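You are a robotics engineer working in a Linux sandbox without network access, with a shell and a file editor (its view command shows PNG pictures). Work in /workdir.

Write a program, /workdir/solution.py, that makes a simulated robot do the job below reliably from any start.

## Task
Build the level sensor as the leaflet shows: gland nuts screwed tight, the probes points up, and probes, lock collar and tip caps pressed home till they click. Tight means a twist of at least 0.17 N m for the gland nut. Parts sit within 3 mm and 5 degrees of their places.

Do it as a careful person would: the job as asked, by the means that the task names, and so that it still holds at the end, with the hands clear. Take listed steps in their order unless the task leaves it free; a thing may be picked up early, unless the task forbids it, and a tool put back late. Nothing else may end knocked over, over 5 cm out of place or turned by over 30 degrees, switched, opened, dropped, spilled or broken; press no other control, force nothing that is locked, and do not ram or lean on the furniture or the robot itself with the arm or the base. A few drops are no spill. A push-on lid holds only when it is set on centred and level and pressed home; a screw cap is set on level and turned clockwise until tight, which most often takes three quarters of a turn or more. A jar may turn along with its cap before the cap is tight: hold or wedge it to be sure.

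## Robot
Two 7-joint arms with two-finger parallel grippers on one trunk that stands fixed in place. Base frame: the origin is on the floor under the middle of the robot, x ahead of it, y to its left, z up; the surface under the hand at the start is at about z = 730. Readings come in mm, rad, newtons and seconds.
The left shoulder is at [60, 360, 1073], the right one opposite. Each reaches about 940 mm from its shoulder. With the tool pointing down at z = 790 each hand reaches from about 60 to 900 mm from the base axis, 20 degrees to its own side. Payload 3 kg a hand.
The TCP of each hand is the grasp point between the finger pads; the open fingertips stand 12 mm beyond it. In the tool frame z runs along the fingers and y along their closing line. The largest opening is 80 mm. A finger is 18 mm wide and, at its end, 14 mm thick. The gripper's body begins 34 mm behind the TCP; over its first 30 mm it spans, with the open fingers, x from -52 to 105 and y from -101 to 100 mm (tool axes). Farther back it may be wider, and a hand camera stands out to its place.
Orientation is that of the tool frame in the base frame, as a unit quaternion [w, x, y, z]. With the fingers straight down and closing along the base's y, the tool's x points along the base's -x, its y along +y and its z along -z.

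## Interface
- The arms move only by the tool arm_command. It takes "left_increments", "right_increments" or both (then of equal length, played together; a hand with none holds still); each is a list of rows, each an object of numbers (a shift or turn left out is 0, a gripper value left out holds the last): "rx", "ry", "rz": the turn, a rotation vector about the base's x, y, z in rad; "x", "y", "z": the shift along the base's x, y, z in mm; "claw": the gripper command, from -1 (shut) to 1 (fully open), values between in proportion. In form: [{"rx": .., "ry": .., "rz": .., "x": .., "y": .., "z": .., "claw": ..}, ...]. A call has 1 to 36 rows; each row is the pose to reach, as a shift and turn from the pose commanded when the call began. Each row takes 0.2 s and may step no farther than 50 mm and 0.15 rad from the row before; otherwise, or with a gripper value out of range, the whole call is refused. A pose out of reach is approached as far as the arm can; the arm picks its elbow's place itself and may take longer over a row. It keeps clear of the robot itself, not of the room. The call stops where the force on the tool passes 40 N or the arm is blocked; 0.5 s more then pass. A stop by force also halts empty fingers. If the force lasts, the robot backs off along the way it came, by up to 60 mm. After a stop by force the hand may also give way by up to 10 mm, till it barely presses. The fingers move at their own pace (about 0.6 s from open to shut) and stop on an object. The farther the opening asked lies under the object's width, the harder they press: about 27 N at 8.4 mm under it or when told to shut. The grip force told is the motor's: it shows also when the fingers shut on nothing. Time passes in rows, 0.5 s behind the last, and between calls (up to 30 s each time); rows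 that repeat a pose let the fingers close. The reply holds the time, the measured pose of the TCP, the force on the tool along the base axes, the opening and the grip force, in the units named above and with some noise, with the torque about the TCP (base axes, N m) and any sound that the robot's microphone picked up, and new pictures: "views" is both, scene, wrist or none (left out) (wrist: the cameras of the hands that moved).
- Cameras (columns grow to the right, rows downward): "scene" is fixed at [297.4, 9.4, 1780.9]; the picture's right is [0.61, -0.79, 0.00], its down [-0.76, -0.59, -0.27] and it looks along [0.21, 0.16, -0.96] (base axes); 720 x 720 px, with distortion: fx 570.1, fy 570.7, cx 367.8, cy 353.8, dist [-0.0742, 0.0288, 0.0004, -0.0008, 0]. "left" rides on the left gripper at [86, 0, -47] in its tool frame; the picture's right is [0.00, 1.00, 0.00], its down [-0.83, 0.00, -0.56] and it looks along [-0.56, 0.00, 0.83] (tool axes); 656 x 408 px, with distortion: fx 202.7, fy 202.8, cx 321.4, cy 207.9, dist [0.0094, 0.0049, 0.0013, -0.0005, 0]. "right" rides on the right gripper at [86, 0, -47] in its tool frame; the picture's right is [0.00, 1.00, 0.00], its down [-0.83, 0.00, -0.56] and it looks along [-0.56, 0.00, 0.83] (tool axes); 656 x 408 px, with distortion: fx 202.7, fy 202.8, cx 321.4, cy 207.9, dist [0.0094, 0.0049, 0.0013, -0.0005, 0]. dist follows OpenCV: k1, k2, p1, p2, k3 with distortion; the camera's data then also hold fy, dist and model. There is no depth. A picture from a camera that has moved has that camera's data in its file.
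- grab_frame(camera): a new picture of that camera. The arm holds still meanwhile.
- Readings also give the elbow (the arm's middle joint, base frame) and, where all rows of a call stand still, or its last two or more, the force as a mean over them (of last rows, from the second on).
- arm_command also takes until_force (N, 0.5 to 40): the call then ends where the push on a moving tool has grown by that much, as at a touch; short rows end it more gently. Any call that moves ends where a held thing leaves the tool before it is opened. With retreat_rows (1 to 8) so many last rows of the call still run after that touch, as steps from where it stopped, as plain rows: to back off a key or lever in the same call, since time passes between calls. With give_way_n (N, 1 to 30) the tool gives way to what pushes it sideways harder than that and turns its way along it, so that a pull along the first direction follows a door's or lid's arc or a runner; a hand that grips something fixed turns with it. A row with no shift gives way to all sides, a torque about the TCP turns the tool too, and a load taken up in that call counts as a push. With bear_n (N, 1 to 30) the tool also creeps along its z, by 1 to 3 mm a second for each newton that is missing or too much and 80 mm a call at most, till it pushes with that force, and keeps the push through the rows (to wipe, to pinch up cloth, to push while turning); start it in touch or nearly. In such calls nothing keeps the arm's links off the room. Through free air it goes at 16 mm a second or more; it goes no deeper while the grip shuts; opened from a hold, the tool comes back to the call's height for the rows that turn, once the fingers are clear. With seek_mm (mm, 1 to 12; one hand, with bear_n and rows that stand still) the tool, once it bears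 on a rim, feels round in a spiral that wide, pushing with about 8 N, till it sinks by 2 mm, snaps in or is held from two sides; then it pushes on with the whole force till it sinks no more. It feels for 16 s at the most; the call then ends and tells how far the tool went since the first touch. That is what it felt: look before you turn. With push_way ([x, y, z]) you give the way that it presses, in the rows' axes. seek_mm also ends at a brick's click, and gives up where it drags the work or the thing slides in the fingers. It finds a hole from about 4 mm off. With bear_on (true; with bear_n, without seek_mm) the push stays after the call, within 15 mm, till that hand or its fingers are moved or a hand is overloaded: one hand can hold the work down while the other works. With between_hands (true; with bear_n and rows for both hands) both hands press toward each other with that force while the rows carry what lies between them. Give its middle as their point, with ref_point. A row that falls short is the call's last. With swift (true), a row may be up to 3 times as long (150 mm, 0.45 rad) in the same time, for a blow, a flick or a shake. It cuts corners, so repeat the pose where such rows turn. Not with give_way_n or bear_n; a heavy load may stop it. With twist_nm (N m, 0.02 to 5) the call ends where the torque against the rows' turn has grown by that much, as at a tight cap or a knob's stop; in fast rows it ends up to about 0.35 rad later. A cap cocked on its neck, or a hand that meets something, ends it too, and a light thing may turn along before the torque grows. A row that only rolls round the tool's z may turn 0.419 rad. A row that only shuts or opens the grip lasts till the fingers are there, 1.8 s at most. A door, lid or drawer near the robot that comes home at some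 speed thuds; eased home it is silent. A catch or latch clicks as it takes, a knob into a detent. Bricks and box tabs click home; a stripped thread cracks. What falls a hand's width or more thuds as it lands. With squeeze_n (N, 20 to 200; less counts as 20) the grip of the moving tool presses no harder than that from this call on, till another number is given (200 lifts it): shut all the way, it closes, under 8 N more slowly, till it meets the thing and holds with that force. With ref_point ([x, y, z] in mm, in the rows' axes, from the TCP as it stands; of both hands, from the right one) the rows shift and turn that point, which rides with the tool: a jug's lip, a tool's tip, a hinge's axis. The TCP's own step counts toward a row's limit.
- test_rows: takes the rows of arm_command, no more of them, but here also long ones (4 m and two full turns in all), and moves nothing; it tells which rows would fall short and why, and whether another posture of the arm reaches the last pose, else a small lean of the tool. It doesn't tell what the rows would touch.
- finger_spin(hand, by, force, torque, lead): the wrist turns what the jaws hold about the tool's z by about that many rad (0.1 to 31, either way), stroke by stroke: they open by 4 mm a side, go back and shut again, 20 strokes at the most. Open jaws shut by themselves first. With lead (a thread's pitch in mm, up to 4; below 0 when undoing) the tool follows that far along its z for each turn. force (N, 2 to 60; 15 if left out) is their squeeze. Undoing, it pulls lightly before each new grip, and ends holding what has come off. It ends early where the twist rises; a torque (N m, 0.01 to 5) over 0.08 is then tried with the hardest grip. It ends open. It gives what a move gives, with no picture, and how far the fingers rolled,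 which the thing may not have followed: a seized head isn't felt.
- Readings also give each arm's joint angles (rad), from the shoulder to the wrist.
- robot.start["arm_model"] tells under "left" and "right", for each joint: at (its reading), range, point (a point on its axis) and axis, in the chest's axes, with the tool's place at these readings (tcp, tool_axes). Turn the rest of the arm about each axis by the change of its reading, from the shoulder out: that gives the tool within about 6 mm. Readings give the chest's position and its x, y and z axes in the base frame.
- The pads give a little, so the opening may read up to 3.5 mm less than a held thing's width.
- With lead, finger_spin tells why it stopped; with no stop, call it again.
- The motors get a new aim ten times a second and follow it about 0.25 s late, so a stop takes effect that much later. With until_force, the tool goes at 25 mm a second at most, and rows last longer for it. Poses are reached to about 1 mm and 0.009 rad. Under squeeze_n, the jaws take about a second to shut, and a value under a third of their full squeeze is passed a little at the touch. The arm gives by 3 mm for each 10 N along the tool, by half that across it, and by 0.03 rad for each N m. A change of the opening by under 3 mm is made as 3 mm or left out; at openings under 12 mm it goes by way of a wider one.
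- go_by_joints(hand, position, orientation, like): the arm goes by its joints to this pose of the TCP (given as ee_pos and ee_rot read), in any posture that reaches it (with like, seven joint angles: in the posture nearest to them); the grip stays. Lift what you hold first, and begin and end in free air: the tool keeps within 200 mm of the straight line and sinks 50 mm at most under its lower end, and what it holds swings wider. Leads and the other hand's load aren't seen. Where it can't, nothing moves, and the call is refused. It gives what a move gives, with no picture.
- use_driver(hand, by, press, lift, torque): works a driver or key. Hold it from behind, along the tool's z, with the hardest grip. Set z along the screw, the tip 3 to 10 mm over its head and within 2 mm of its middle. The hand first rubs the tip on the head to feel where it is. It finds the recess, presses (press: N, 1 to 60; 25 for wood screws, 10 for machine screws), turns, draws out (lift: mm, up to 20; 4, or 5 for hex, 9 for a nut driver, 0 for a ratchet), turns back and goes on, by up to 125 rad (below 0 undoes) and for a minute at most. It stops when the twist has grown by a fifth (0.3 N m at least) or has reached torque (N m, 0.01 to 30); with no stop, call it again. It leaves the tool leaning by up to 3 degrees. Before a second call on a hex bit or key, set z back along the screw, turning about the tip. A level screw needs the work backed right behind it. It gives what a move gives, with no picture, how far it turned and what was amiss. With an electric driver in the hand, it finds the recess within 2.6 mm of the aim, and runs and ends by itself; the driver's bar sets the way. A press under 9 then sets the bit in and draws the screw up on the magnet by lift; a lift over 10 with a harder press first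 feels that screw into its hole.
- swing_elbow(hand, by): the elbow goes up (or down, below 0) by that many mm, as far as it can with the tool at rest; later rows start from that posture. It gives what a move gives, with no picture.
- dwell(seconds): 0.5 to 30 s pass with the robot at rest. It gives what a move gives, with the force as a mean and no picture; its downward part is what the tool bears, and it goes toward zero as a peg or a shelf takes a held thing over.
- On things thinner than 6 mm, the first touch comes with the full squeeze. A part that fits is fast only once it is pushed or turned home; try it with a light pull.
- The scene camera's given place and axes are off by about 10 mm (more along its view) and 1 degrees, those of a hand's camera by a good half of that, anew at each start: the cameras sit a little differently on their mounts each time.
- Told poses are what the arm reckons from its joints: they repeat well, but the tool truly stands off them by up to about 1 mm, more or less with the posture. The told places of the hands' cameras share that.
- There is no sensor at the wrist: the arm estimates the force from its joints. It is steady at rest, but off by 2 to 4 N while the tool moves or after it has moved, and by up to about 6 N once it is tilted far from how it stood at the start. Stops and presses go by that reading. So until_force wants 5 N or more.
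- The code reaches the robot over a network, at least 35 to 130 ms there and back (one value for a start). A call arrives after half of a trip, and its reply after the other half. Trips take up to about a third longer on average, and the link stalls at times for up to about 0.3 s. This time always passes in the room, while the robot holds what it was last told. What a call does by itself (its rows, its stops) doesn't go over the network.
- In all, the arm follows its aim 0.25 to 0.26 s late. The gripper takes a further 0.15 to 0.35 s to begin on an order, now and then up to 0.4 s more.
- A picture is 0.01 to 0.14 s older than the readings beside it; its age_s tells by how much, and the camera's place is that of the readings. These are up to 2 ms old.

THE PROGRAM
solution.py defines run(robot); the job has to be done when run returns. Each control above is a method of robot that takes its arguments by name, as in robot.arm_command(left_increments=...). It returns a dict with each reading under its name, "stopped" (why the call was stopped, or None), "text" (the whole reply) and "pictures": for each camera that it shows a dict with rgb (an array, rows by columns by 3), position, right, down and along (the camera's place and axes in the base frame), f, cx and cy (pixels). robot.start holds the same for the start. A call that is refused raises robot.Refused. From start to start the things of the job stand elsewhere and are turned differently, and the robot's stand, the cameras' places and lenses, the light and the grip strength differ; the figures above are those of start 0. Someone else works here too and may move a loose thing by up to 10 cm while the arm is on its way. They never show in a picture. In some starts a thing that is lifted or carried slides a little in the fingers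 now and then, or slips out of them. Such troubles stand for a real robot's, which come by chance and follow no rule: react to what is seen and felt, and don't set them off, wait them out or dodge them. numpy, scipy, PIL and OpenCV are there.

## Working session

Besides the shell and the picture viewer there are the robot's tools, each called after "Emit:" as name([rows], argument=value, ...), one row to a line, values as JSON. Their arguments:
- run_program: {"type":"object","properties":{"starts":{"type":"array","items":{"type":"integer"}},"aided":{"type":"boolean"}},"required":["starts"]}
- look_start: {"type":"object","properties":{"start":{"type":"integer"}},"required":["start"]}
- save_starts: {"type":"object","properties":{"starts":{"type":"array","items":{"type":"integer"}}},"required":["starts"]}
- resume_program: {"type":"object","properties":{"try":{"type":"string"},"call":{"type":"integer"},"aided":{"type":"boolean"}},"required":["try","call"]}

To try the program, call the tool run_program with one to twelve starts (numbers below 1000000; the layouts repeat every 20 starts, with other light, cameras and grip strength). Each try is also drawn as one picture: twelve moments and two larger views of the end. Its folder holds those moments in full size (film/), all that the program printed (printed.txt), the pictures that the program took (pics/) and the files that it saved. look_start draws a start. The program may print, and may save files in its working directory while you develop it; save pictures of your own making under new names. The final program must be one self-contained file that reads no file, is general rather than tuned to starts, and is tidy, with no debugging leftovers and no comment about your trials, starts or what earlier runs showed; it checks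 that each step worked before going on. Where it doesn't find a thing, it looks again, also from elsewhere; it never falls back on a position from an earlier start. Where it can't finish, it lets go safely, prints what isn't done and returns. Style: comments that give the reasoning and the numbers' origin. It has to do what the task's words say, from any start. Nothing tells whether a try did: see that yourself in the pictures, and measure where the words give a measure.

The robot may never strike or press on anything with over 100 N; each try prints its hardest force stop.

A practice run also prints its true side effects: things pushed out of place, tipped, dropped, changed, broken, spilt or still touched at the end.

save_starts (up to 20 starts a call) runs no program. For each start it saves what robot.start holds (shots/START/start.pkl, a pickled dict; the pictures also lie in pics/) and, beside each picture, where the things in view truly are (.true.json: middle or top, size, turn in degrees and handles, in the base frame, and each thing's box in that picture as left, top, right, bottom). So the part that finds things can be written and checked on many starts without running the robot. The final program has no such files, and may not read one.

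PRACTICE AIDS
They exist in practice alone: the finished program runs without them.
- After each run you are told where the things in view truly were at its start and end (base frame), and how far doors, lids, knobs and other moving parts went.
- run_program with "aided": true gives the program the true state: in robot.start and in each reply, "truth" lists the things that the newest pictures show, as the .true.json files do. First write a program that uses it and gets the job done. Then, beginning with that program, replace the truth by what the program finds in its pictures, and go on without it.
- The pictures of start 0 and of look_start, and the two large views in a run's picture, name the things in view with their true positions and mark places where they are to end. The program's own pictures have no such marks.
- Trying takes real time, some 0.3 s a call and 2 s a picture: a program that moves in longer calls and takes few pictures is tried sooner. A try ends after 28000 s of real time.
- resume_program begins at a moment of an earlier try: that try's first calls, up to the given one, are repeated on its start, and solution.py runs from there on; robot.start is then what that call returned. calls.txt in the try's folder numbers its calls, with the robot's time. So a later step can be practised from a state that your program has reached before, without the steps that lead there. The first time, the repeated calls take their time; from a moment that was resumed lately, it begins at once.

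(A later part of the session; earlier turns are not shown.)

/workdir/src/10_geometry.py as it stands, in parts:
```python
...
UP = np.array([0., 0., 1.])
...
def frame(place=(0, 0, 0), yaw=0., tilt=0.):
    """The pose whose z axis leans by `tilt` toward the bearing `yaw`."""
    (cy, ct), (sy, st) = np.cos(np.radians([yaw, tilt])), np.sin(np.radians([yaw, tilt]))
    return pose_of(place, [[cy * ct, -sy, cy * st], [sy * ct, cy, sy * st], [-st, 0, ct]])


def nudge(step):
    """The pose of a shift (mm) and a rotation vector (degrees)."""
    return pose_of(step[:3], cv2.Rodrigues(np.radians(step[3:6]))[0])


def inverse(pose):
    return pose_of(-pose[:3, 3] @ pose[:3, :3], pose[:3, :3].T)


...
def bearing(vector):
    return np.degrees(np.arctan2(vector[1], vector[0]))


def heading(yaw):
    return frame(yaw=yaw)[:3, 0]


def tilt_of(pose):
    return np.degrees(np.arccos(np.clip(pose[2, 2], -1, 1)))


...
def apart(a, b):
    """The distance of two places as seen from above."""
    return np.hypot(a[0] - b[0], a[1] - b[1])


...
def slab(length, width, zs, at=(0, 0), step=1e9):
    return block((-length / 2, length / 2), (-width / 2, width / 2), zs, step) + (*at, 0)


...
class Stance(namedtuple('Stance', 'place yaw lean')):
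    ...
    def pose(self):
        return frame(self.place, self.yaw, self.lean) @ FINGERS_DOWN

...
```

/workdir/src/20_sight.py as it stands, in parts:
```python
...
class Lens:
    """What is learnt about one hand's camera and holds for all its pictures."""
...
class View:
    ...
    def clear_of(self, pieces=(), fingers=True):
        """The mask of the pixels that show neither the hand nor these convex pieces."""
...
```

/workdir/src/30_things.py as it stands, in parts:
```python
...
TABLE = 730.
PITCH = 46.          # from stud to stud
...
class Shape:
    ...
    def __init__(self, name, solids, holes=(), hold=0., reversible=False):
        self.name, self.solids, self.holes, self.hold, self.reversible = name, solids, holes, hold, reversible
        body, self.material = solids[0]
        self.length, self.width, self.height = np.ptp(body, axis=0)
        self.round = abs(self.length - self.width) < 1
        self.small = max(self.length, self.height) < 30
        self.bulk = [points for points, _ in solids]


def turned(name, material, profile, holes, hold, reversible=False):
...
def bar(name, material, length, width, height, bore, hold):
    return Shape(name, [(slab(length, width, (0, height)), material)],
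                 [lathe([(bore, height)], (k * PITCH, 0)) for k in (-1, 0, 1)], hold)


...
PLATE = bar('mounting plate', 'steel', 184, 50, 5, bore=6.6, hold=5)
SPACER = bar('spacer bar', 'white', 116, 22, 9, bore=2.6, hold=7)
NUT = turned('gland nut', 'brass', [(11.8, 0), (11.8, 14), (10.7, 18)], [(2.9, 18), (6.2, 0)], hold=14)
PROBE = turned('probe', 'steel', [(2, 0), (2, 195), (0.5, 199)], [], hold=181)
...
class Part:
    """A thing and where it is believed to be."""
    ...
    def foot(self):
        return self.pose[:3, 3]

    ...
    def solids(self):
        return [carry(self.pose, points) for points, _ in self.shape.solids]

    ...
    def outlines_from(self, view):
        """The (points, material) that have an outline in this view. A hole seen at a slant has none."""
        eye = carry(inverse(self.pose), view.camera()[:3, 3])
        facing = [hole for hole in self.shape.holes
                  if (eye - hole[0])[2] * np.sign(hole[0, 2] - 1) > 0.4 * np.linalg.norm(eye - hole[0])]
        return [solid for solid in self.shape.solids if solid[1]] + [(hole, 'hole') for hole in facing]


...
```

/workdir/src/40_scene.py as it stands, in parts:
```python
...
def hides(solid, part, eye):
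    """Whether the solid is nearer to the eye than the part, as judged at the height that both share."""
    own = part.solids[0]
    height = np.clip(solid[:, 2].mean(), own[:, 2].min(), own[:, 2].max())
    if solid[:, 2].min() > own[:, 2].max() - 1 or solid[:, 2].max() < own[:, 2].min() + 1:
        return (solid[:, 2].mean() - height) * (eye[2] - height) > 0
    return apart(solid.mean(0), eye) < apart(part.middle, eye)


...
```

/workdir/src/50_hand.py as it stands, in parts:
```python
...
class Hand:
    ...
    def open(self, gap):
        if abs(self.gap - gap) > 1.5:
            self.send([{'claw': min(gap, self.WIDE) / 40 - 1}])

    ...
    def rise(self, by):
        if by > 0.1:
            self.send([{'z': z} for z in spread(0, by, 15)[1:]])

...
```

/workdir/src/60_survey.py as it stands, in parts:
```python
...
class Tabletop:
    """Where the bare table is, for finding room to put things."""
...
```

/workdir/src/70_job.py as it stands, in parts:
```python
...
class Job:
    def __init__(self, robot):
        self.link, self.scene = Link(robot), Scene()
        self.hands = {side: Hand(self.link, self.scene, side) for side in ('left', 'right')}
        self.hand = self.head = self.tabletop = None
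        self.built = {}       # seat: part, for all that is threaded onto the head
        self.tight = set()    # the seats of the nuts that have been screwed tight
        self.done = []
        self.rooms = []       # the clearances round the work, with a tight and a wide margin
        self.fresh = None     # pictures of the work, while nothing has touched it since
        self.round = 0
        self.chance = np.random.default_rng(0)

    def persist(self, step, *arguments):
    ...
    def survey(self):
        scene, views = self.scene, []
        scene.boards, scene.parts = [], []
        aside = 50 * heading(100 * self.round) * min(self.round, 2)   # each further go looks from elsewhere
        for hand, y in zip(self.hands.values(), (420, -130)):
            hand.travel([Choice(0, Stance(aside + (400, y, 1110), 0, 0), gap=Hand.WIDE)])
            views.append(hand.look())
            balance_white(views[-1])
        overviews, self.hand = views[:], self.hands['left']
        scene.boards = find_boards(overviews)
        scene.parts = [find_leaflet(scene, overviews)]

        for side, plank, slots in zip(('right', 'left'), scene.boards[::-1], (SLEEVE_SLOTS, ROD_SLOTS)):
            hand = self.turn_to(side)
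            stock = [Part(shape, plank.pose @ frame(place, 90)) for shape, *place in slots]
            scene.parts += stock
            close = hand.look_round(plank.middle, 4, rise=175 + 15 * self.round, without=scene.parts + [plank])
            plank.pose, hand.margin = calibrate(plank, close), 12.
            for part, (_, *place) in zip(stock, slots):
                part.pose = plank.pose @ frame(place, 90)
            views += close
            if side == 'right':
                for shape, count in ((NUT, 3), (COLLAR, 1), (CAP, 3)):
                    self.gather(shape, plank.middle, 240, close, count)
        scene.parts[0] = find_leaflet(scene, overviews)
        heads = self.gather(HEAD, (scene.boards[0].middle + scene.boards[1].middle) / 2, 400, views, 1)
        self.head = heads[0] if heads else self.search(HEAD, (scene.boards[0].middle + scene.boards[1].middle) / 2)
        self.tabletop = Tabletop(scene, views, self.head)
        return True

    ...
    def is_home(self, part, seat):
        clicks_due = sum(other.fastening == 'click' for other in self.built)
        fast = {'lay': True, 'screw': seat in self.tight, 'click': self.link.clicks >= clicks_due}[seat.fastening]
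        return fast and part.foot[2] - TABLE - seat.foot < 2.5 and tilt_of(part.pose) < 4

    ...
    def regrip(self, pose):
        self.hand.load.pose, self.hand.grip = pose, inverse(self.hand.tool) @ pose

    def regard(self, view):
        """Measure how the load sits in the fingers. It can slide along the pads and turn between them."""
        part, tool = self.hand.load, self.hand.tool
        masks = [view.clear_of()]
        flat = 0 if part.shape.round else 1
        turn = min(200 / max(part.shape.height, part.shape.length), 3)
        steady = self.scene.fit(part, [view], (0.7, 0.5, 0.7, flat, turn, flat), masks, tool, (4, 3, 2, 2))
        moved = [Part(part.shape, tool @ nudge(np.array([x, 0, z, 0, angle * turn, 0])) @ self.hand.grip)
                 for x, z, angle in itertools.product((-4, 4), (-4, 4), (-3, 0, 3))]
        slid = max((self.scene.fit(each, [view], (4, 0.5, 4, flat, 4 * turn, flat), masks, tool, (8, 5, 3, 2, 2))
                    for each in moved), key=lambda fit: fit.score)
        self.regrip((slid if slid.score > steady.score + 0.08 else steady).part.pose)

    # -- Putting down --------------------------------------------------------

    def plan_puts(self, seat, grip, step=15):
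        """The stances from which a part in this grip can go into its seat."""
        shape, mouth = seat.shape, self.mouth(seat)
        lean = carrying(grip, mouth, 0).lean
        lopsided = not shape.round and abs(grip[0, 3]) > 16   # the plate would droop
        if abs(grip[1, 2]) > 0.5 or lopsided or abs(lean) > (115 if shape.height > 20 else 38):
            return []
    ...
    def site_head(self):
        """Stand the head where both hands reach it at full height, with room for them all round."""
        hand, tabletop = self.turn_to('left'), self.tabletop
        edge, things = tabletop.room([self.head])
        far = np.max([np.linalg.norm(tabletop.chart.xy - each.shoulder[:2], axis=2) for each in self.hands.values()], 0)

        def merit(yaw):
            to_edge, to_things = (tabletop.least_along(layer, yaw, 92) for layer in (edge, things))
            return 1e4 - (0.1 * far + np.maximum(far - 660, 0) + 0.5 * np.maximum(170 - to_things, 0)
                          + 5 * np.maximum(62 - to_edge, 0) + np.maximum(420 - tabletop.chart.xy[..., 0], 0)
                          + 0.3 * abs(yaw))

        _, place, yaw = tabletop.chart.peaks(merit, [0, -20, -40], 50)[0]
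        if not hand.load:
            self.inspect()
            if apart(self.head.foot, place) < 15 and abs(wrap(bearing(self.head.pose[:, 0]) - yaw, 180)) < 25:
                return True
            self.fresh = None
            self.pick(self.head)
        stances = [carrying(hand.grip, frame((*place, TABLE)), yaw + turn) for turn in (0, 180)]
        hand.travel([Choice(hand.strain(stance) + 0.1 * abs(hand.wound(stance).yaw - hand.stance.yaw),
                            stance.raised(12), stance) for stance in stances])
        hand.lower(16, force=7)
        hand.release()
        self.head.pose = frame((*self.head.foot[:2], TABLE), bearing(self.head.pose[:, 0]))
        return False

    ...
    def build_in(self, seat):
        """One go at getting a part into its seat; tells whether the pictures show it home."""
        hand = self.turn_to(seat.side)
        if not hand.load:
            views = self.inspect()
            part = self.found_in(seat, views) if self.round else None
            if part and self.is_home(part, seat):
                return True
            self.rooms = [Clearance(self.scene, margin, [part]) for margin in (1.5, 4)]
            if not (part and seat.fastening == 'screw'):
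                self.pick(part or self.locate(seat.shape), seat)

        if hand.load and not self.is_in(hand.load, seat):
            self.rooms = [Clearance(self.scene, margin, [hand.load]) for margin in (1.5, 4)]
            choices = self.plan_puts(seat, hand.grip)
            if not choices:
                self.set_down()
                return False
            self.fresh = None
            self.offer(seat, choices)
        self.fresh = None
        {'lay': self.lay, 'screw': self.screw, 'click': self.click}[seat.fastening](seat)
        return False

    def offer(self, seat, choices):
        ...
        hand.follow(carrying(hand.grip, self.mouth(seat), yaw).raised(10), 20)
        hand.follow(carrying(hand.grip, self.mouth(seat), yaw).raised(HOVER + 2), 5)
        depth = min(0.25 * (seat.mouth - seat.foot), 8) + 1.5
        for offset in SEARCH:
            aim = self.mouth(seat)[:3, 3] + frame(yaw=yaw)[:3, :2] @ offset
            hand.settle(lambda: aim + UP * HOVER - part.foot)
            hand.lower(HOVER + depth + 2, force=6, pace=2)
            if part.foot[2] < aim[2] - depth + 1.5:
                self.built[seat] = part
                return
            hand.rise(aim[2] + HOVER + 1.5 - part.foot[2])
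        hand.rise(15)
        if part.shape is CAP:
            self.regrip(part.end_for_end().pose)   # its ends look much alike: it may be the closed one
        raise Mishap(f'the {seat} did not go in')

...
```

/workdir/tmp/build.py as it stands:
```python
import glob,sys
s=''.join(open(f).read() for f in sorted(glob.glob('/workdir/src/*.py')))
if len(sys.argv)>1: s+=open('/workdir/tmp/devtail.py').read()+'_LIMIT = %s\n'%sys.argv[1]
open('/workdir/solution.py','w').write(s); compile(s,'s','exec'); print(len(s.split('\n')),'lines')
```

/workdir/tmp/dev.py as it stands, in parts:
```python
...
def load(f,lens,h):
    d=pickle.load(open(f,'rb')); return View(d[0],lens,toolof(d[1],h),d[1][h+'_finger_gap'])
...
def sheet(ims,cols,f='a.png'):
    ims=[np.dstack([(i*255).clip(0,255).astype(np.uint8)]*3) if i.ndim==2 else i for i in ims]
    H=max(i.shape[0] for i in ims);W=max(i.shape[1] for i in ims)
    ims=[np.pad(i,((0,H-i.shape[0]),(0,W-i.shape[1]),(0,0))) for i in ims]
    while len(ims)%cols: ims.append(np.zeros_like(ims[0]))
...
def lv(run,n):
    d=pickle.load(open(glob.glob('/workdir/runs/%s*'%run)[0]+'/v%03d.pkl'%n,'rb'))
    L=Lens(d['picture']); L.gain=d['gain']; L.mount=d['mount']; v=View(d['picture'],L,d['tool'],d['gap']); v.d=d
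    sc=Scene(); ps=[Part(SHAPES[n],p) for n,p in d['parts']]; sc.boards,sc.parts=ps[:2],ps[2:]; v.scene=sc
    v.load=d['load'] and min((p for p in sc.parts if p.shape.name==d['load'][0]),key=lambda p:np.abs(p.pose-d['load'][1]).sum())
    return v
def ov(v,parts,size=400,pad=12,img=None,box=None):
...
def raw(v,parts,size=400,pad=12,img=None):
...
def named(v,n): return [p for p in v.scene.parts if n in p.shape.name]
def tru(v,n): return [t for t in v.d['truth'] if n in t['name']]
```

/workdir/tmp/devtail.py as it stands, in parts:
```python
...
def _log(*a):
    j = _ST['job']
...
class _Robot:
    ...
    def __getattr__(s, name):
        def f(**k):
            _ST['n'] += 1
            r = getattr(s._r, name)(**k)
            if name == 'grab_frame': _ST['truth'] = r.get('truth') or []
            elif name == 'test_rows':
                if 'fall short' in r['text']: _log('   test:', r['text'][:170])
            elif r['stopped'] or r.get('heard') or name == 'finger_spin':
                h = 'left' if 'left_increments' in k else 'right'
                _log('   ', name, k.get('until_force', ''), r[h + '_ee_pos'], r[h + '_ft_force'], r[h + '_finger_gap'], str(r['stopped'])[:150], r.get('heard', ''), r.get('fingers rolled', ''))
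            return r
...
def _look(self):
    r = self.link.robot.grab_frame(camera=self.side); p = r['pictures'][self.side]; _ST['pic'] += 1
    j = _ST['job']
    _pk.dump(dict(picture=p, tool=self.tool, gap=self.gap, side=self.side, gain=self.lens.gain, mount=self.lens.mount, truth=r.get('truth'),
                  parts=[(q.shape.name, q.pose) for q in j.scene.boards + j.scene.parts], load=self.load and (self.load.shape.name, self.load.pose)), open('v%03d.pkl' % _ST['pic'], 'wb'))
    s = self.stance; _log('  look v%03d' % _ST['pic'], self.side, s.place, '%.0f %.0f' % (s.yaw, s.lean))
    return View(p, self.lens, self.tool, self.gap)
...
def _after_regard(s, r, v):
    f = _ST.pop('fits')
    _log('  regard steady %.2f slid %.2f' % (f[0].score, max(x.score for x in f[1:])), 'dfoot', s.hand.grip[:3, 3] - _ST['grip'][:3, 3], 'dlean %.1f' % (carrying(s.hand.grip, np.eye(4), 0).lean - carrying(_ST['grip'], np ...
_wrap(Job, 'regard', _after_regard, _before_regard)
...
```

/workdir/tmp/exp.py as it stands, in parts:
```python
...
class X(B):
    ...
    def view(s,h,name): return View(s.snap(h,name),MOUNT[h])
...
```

View /workdir/tmp/a.png

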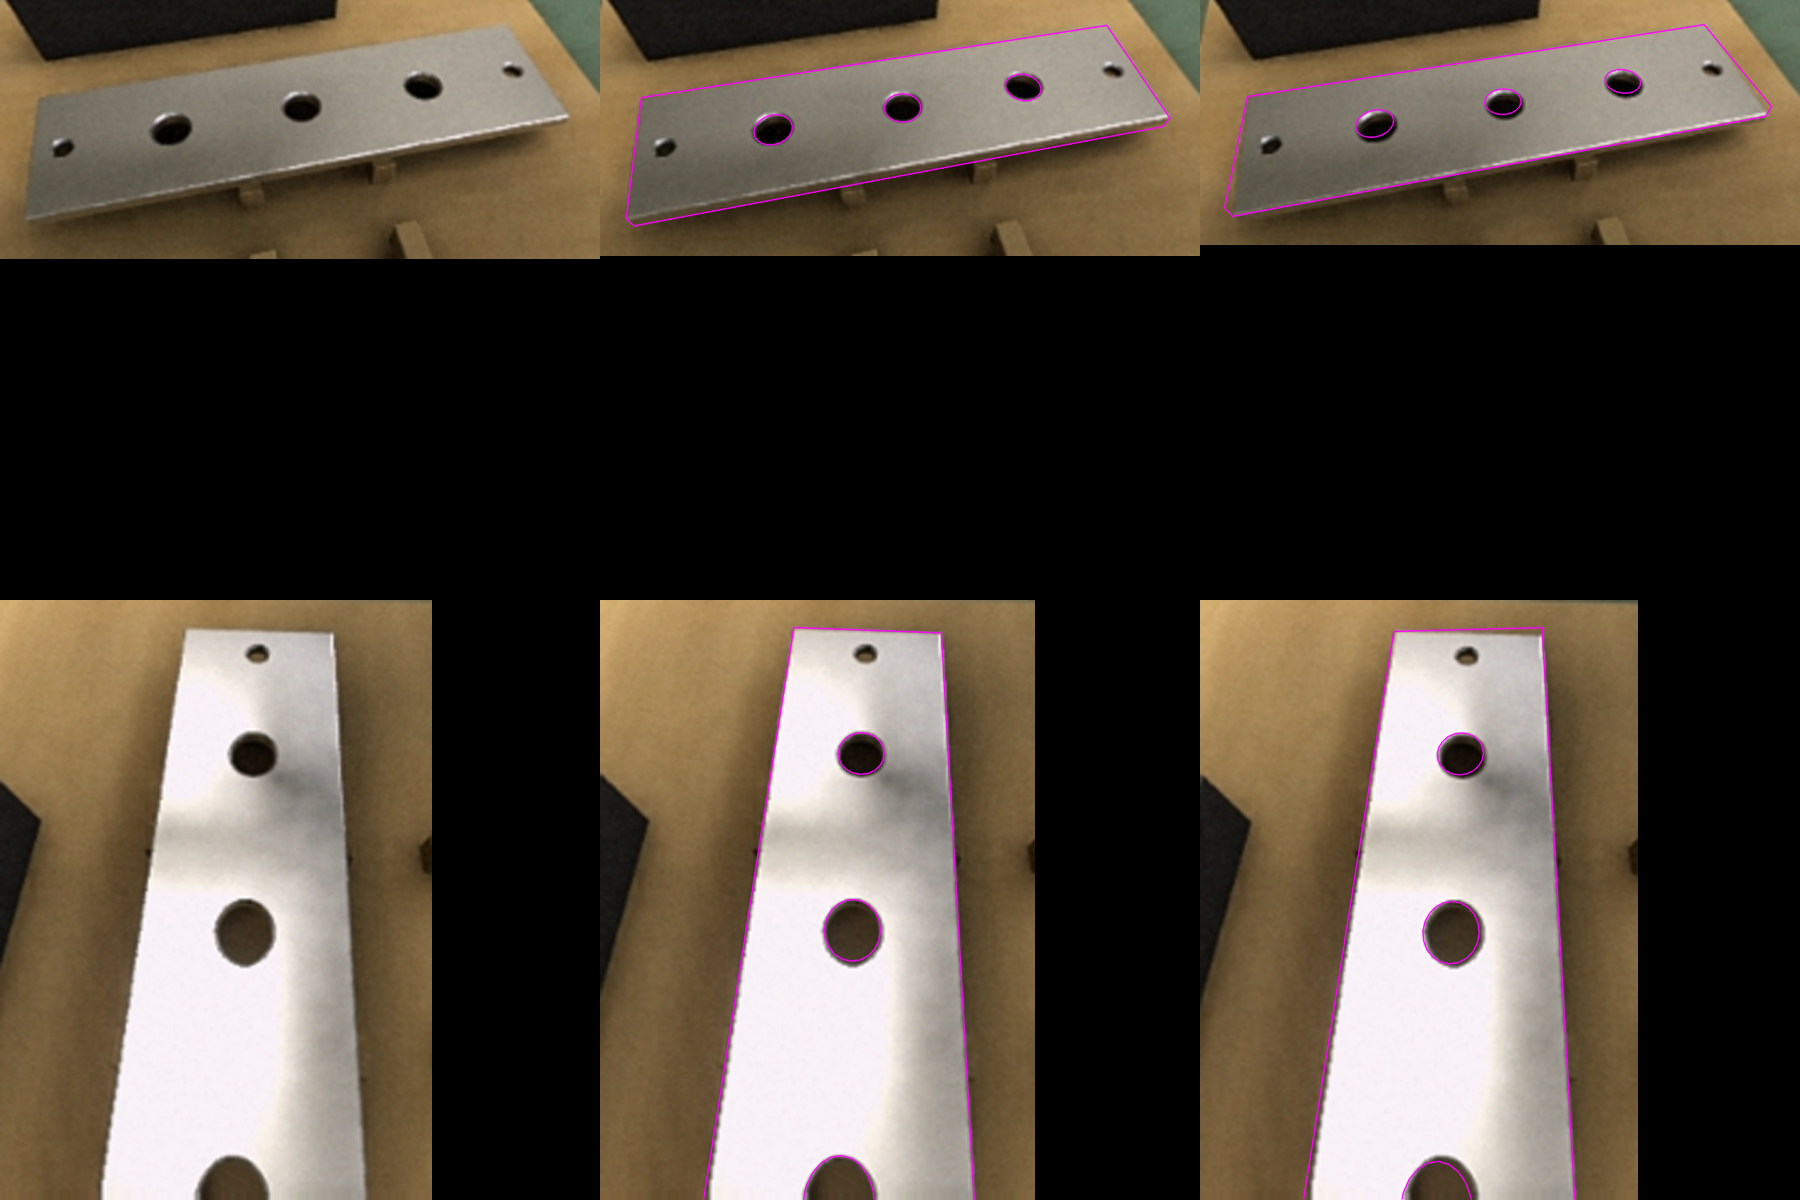

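```bash
cd /workdir && python - <<'E'
def rep(p,a,b,n=1):
    s=open(p).read(); assert s.count(a)>=1,(p,a); open(p,'w').write(s.replace(a,b)); 
rep('src/30_things.py',"""        self.bulk = [points for points, _ in solids]
""","""        self.bulk = [points for points, _ in solids]
        self.outlined = [solid for solid in solids if solid[1]]
""")
rep('src/30_things.py',"""SPACER = bar(""","""PLATE.outlined = [(slab(184, 50, (4.7, 5)), 'steel')]   # its sides mirror what it lies on
SPACER = bar(""")
rep('src/30_things.py',"[solid for solid in self.shape.solids if solid[1]] + [(hole","self.shape.outlined + [(hole")
rep('src/40_scene.py',"""    \"\"\"Whether the solid is nearer to the eye than the part, as judged at the height that both share.\"\"\"
    own = part.solids[0]
    height = np.clip(solid[:, 2].mean(), own[:, 2].min(), own[:, 2].max())
    if solid[:, 2].min() > own[:, 2].max() - 1 or solid[:, 2].max() < own[:, 2].min() + 1:
        return (solid[:, 2].mean() - height) * (eye[2] - height) > 0
    return apart(solid.mean(0), eye) < apart(part.middle, eye)
""","""    \"\"\"Whether the solid is in front of the part: it is on the eye's side of the plane that parts them best.\"\"\"
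    own = part.solids[0]
    normals = np.array([UP, -UP, *(heading(yaw) for yaw in range(0, 360, 15))])
    near, far = (solid @ normals.T).min(0), (own @ normals.T).max(0)
    best = np.argmax(near - far)
    if near[best] - far[best] < -2.5:   # one is threaded through the other
        return np.ptp(solid[:, :2], axis=0).max() > np.ptp(own[:, :2], axis=0).max() and part.shape is not PROBE
    return eye @ normals[best] > far[best]
""")
E
cat > tmp/t12.py <<'E'
exec(open('tmp/dev.py').read())
for run,ns in (('012_start0',(22,23)),('012_start21',(22,23)),('012_start37',(22,23)),('012_start0',(29,30)),('012_start37',(29,30))):
    vs=[lv(run,n) for n in ns]; sc=vs[0].scene
    pl=named(vs[0],'plate')[0]
    f3=sc.best([pl],vs,[pl]); print(f3.score,tilt_of(f3.part.pose),f3.part.middle-tru(vs[0],'plate')[0]['centre'])
ims=[]
for run,n in (('012_start0',46),('012_start21',34),('012_start28',37),('012_start37',0)):
    for k in range(30,62):
        try: v=lv(run,k)
        except: continue
        if v.load and v.load.shape is NUT: ims+=[raw(v,[v.load],400,25),ov(v,[v.load],400,25)]; print(run,k,v.load.middle-min(tru(v,'nut'),key=lambda t:np.linalg.norm(v.load.middle-t['centre']))['centre'])
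sheet(ims,4)
E
python tmp/t12.py
```

```text
0.8000843135265329 0.16072035585849806 [ 0.85 -1.31  0.65]
0.8252341872569111 0.2816501875178525 [-0.36  0.51  0.19]
0.8120601015675714 0.5360334895076652 [-0.38 -1.09 -0.31]
0.7215206216909383 0.40574739154369294 [-0.81 -1.22 -0.19]
0.7498925173839082 0.8180371876297271 [-1.69 -0.37  0.27]
012_start0 46 [0.49 0.38 0.23]
012_start21 40 [ 0.    0.36 -0.58]
012_start28 46 [-0.49  0.79  0.65]
012_start37 56 [-0.3   1.39  1.67]
```

View /workdir/tmp/a.png

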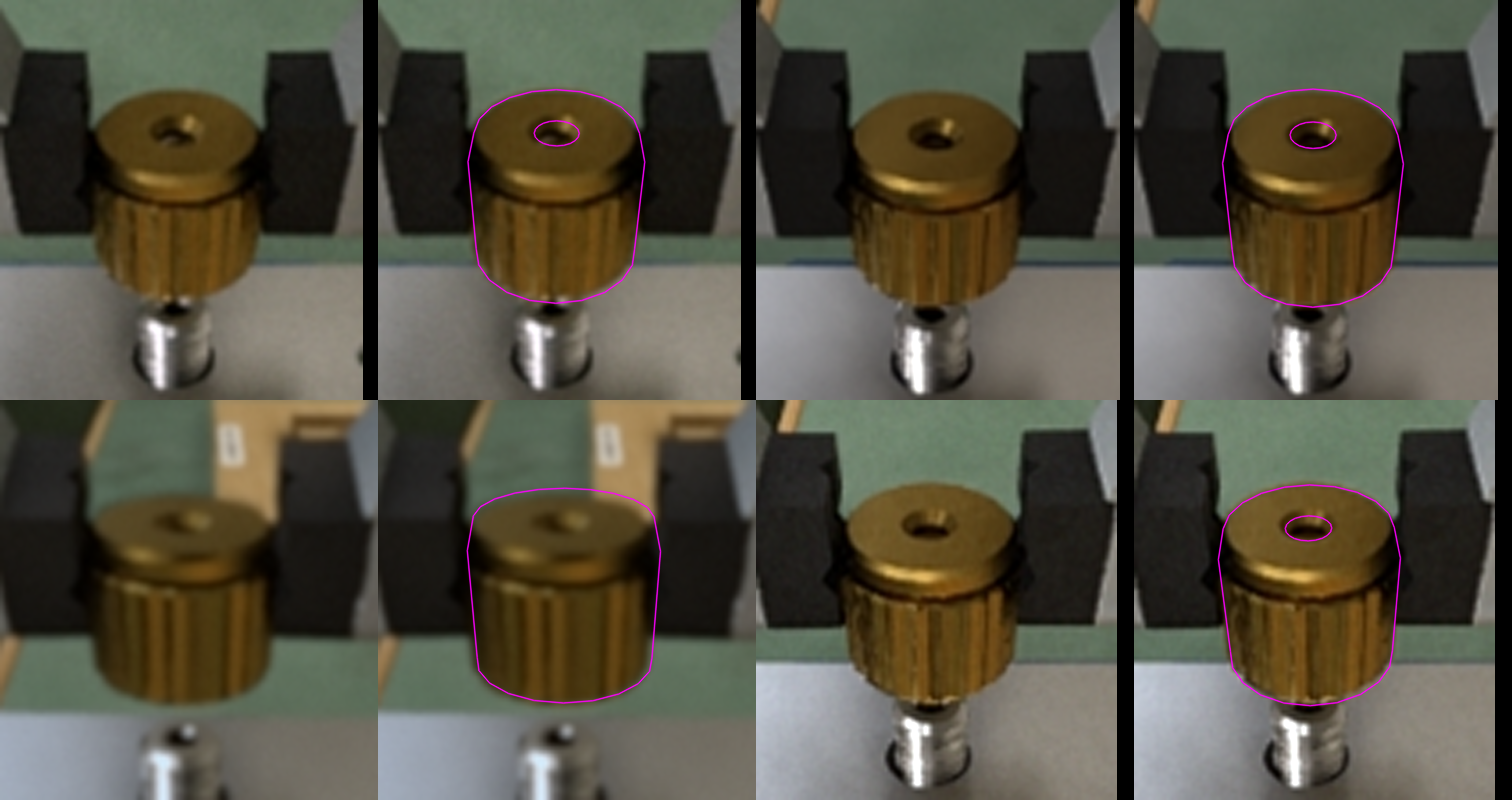

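```bash
cd /workdir && df -h . | tail -1; du -sh runs; ls runs/012_start0/pics | head -8; ls runs/012_start0/pics | wc -l; nproc; free -g | head -2; python - <<'E'
def rep(p,a,b,n=1):
    s=open(p).read(); assert s.count(a)>=1,(p,a); open(p,'w').write(s.replace(a,b)); 
s=open('src/70_job.py').read()
a=s.index("    def regard(self, view):"); b=s.index("    # -- Putting down")
s=s[:a]+'''    def regard(self, view):
        """Measure how the load sits in the fingers. One picture tells its distance poorly, so the
        least telling story wins: it is as it was taken, it slid along the fingers, or it went any way."""
        part, tool, masks = self.hand.load, self.hand.tool, [view.clear_of()]
        flat = 0 if part.shape.round else 1
        turn = min(200 / max(part.shape.height, part.shape.length), 3)
        steady = self.scene.fit(part, [view], (0.7, 0.5, 0, flat, turn * (not part.shape.small), flat),
                                masks, tool, (3, 2, 2))
        stories = [(steady.score - 0.05 * np.sum((inverse(tool) @ steady.part.pose - self.hand.grip)[0, 3] ** 2)
                    * part.shape.small, steady)]
        for penalty, xs in ((0.06, [0]), (0.22, [-4, 4])):
            for x, z, angle in itertools.product(xs, (-3, 2, 7), (-3, 0, 3)):
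                guess = Part(part.shape, tool @ nudge(np.array([x, 0, z, 0, angle * turn, 0])) @ self.hand.grip)
                fit = self.scene.fit(guess, [view], (abs(x), 0.5, 4, flat, 3 * turn, flat), masks, tool, (7, 4, 3, 2, 2))
                stories.append((fit.score - penalty, fit))
        self.regrip(max(stories, key=lambda story: story[0])[1].part.pose)

'''+s[b:]
open('src/70_job.py','w').write(s)
rep('src/70_job.py',"""        self.tabletop = Tabletop(""","""        self.head.pose = frame((*self.head.foot[:2], TABLE), bearing(self.head.pose[:, 0]))
        self.tabletop = Tabletop(""")
rep('src/70_job.py',"""            if part and self.is_home(part, seat):
                return True
""","""            if part and self.is_home(part, seat):
                if seat.foot < 70 and seat.shape is not PROBE:
                    part.pose = self.head.pose @ frame((seat.stud * PITCH, 0, seat.foot))
                return True
""")
rep('src/70_job.py',"""        self.fresh = None
        {'lay'""","""        self.fresh = None
        if hand.load:
            self.built[seat] = hand.load
        {'lay'""")
rep('src/70_job.py',"""                self.built[seat] = part
                return
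            hand.rise(aim""","""                return
            if part.foot[2] > aim[2] + 1:   # nothing is there to touch: the part has slid down in the fingers
                self.regrip(frame(UP * (aim[2] - part.foot[2])) @ part.pose)
            hand.rise(aim""")
rep('tmp/devtail.py',"""_log('  regard steady %.2f slid %.2f' % (f[0].score, max(x.score for x in f[1:]))""","""_log('  regard steady %.2f z %.2f free %.2f' % (f[0].score, max(x.score for x in f[1:10]), max(x.score for x in f[10:]))""")
rep('tmp/devtail.py',"str(r['stopped'])[:150]","str(r['stopped']).replace('the force on the tool changed by as much as was asked', 'TOUCH#').split('#')[0][:150]")
rep('tmp/devtail.py',"_pk.dump(dict(picture=p,","_pk.dump(dict(picture=dict(p, rgb=cv2.imencode('.png', p['rgb'])[1]),")
rep('tmp/dev.py',"    L=Lens(d['picture']);","    if d['picture']['rgb'].ndim<3: d['picture']['rgb']=cv2.imdecode(d['picture']['rgb'],1)\n    L=Lens(d['picture']);")
E
python tmp/build.py 17
```

```text
/dev/vda        252G  2.4G   79G   3% /
905M	runs
000_left.json
000_left.png
000_right.json
000_right.png
000_scene.json
000_scene.png
003_left.json
003_left.png
102
2
               total        used        free      shared  buff/cache   available
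Mem:               3           0           3           0           0           3
1587 lines
```

```bash
cd /workdir && (for i in $(seq 1 40); do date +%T; free -m | sed -n 2p; uptime; sleep 60; done > tmp/mon.txt 2>&1 &)
```

```text
(no output)
```

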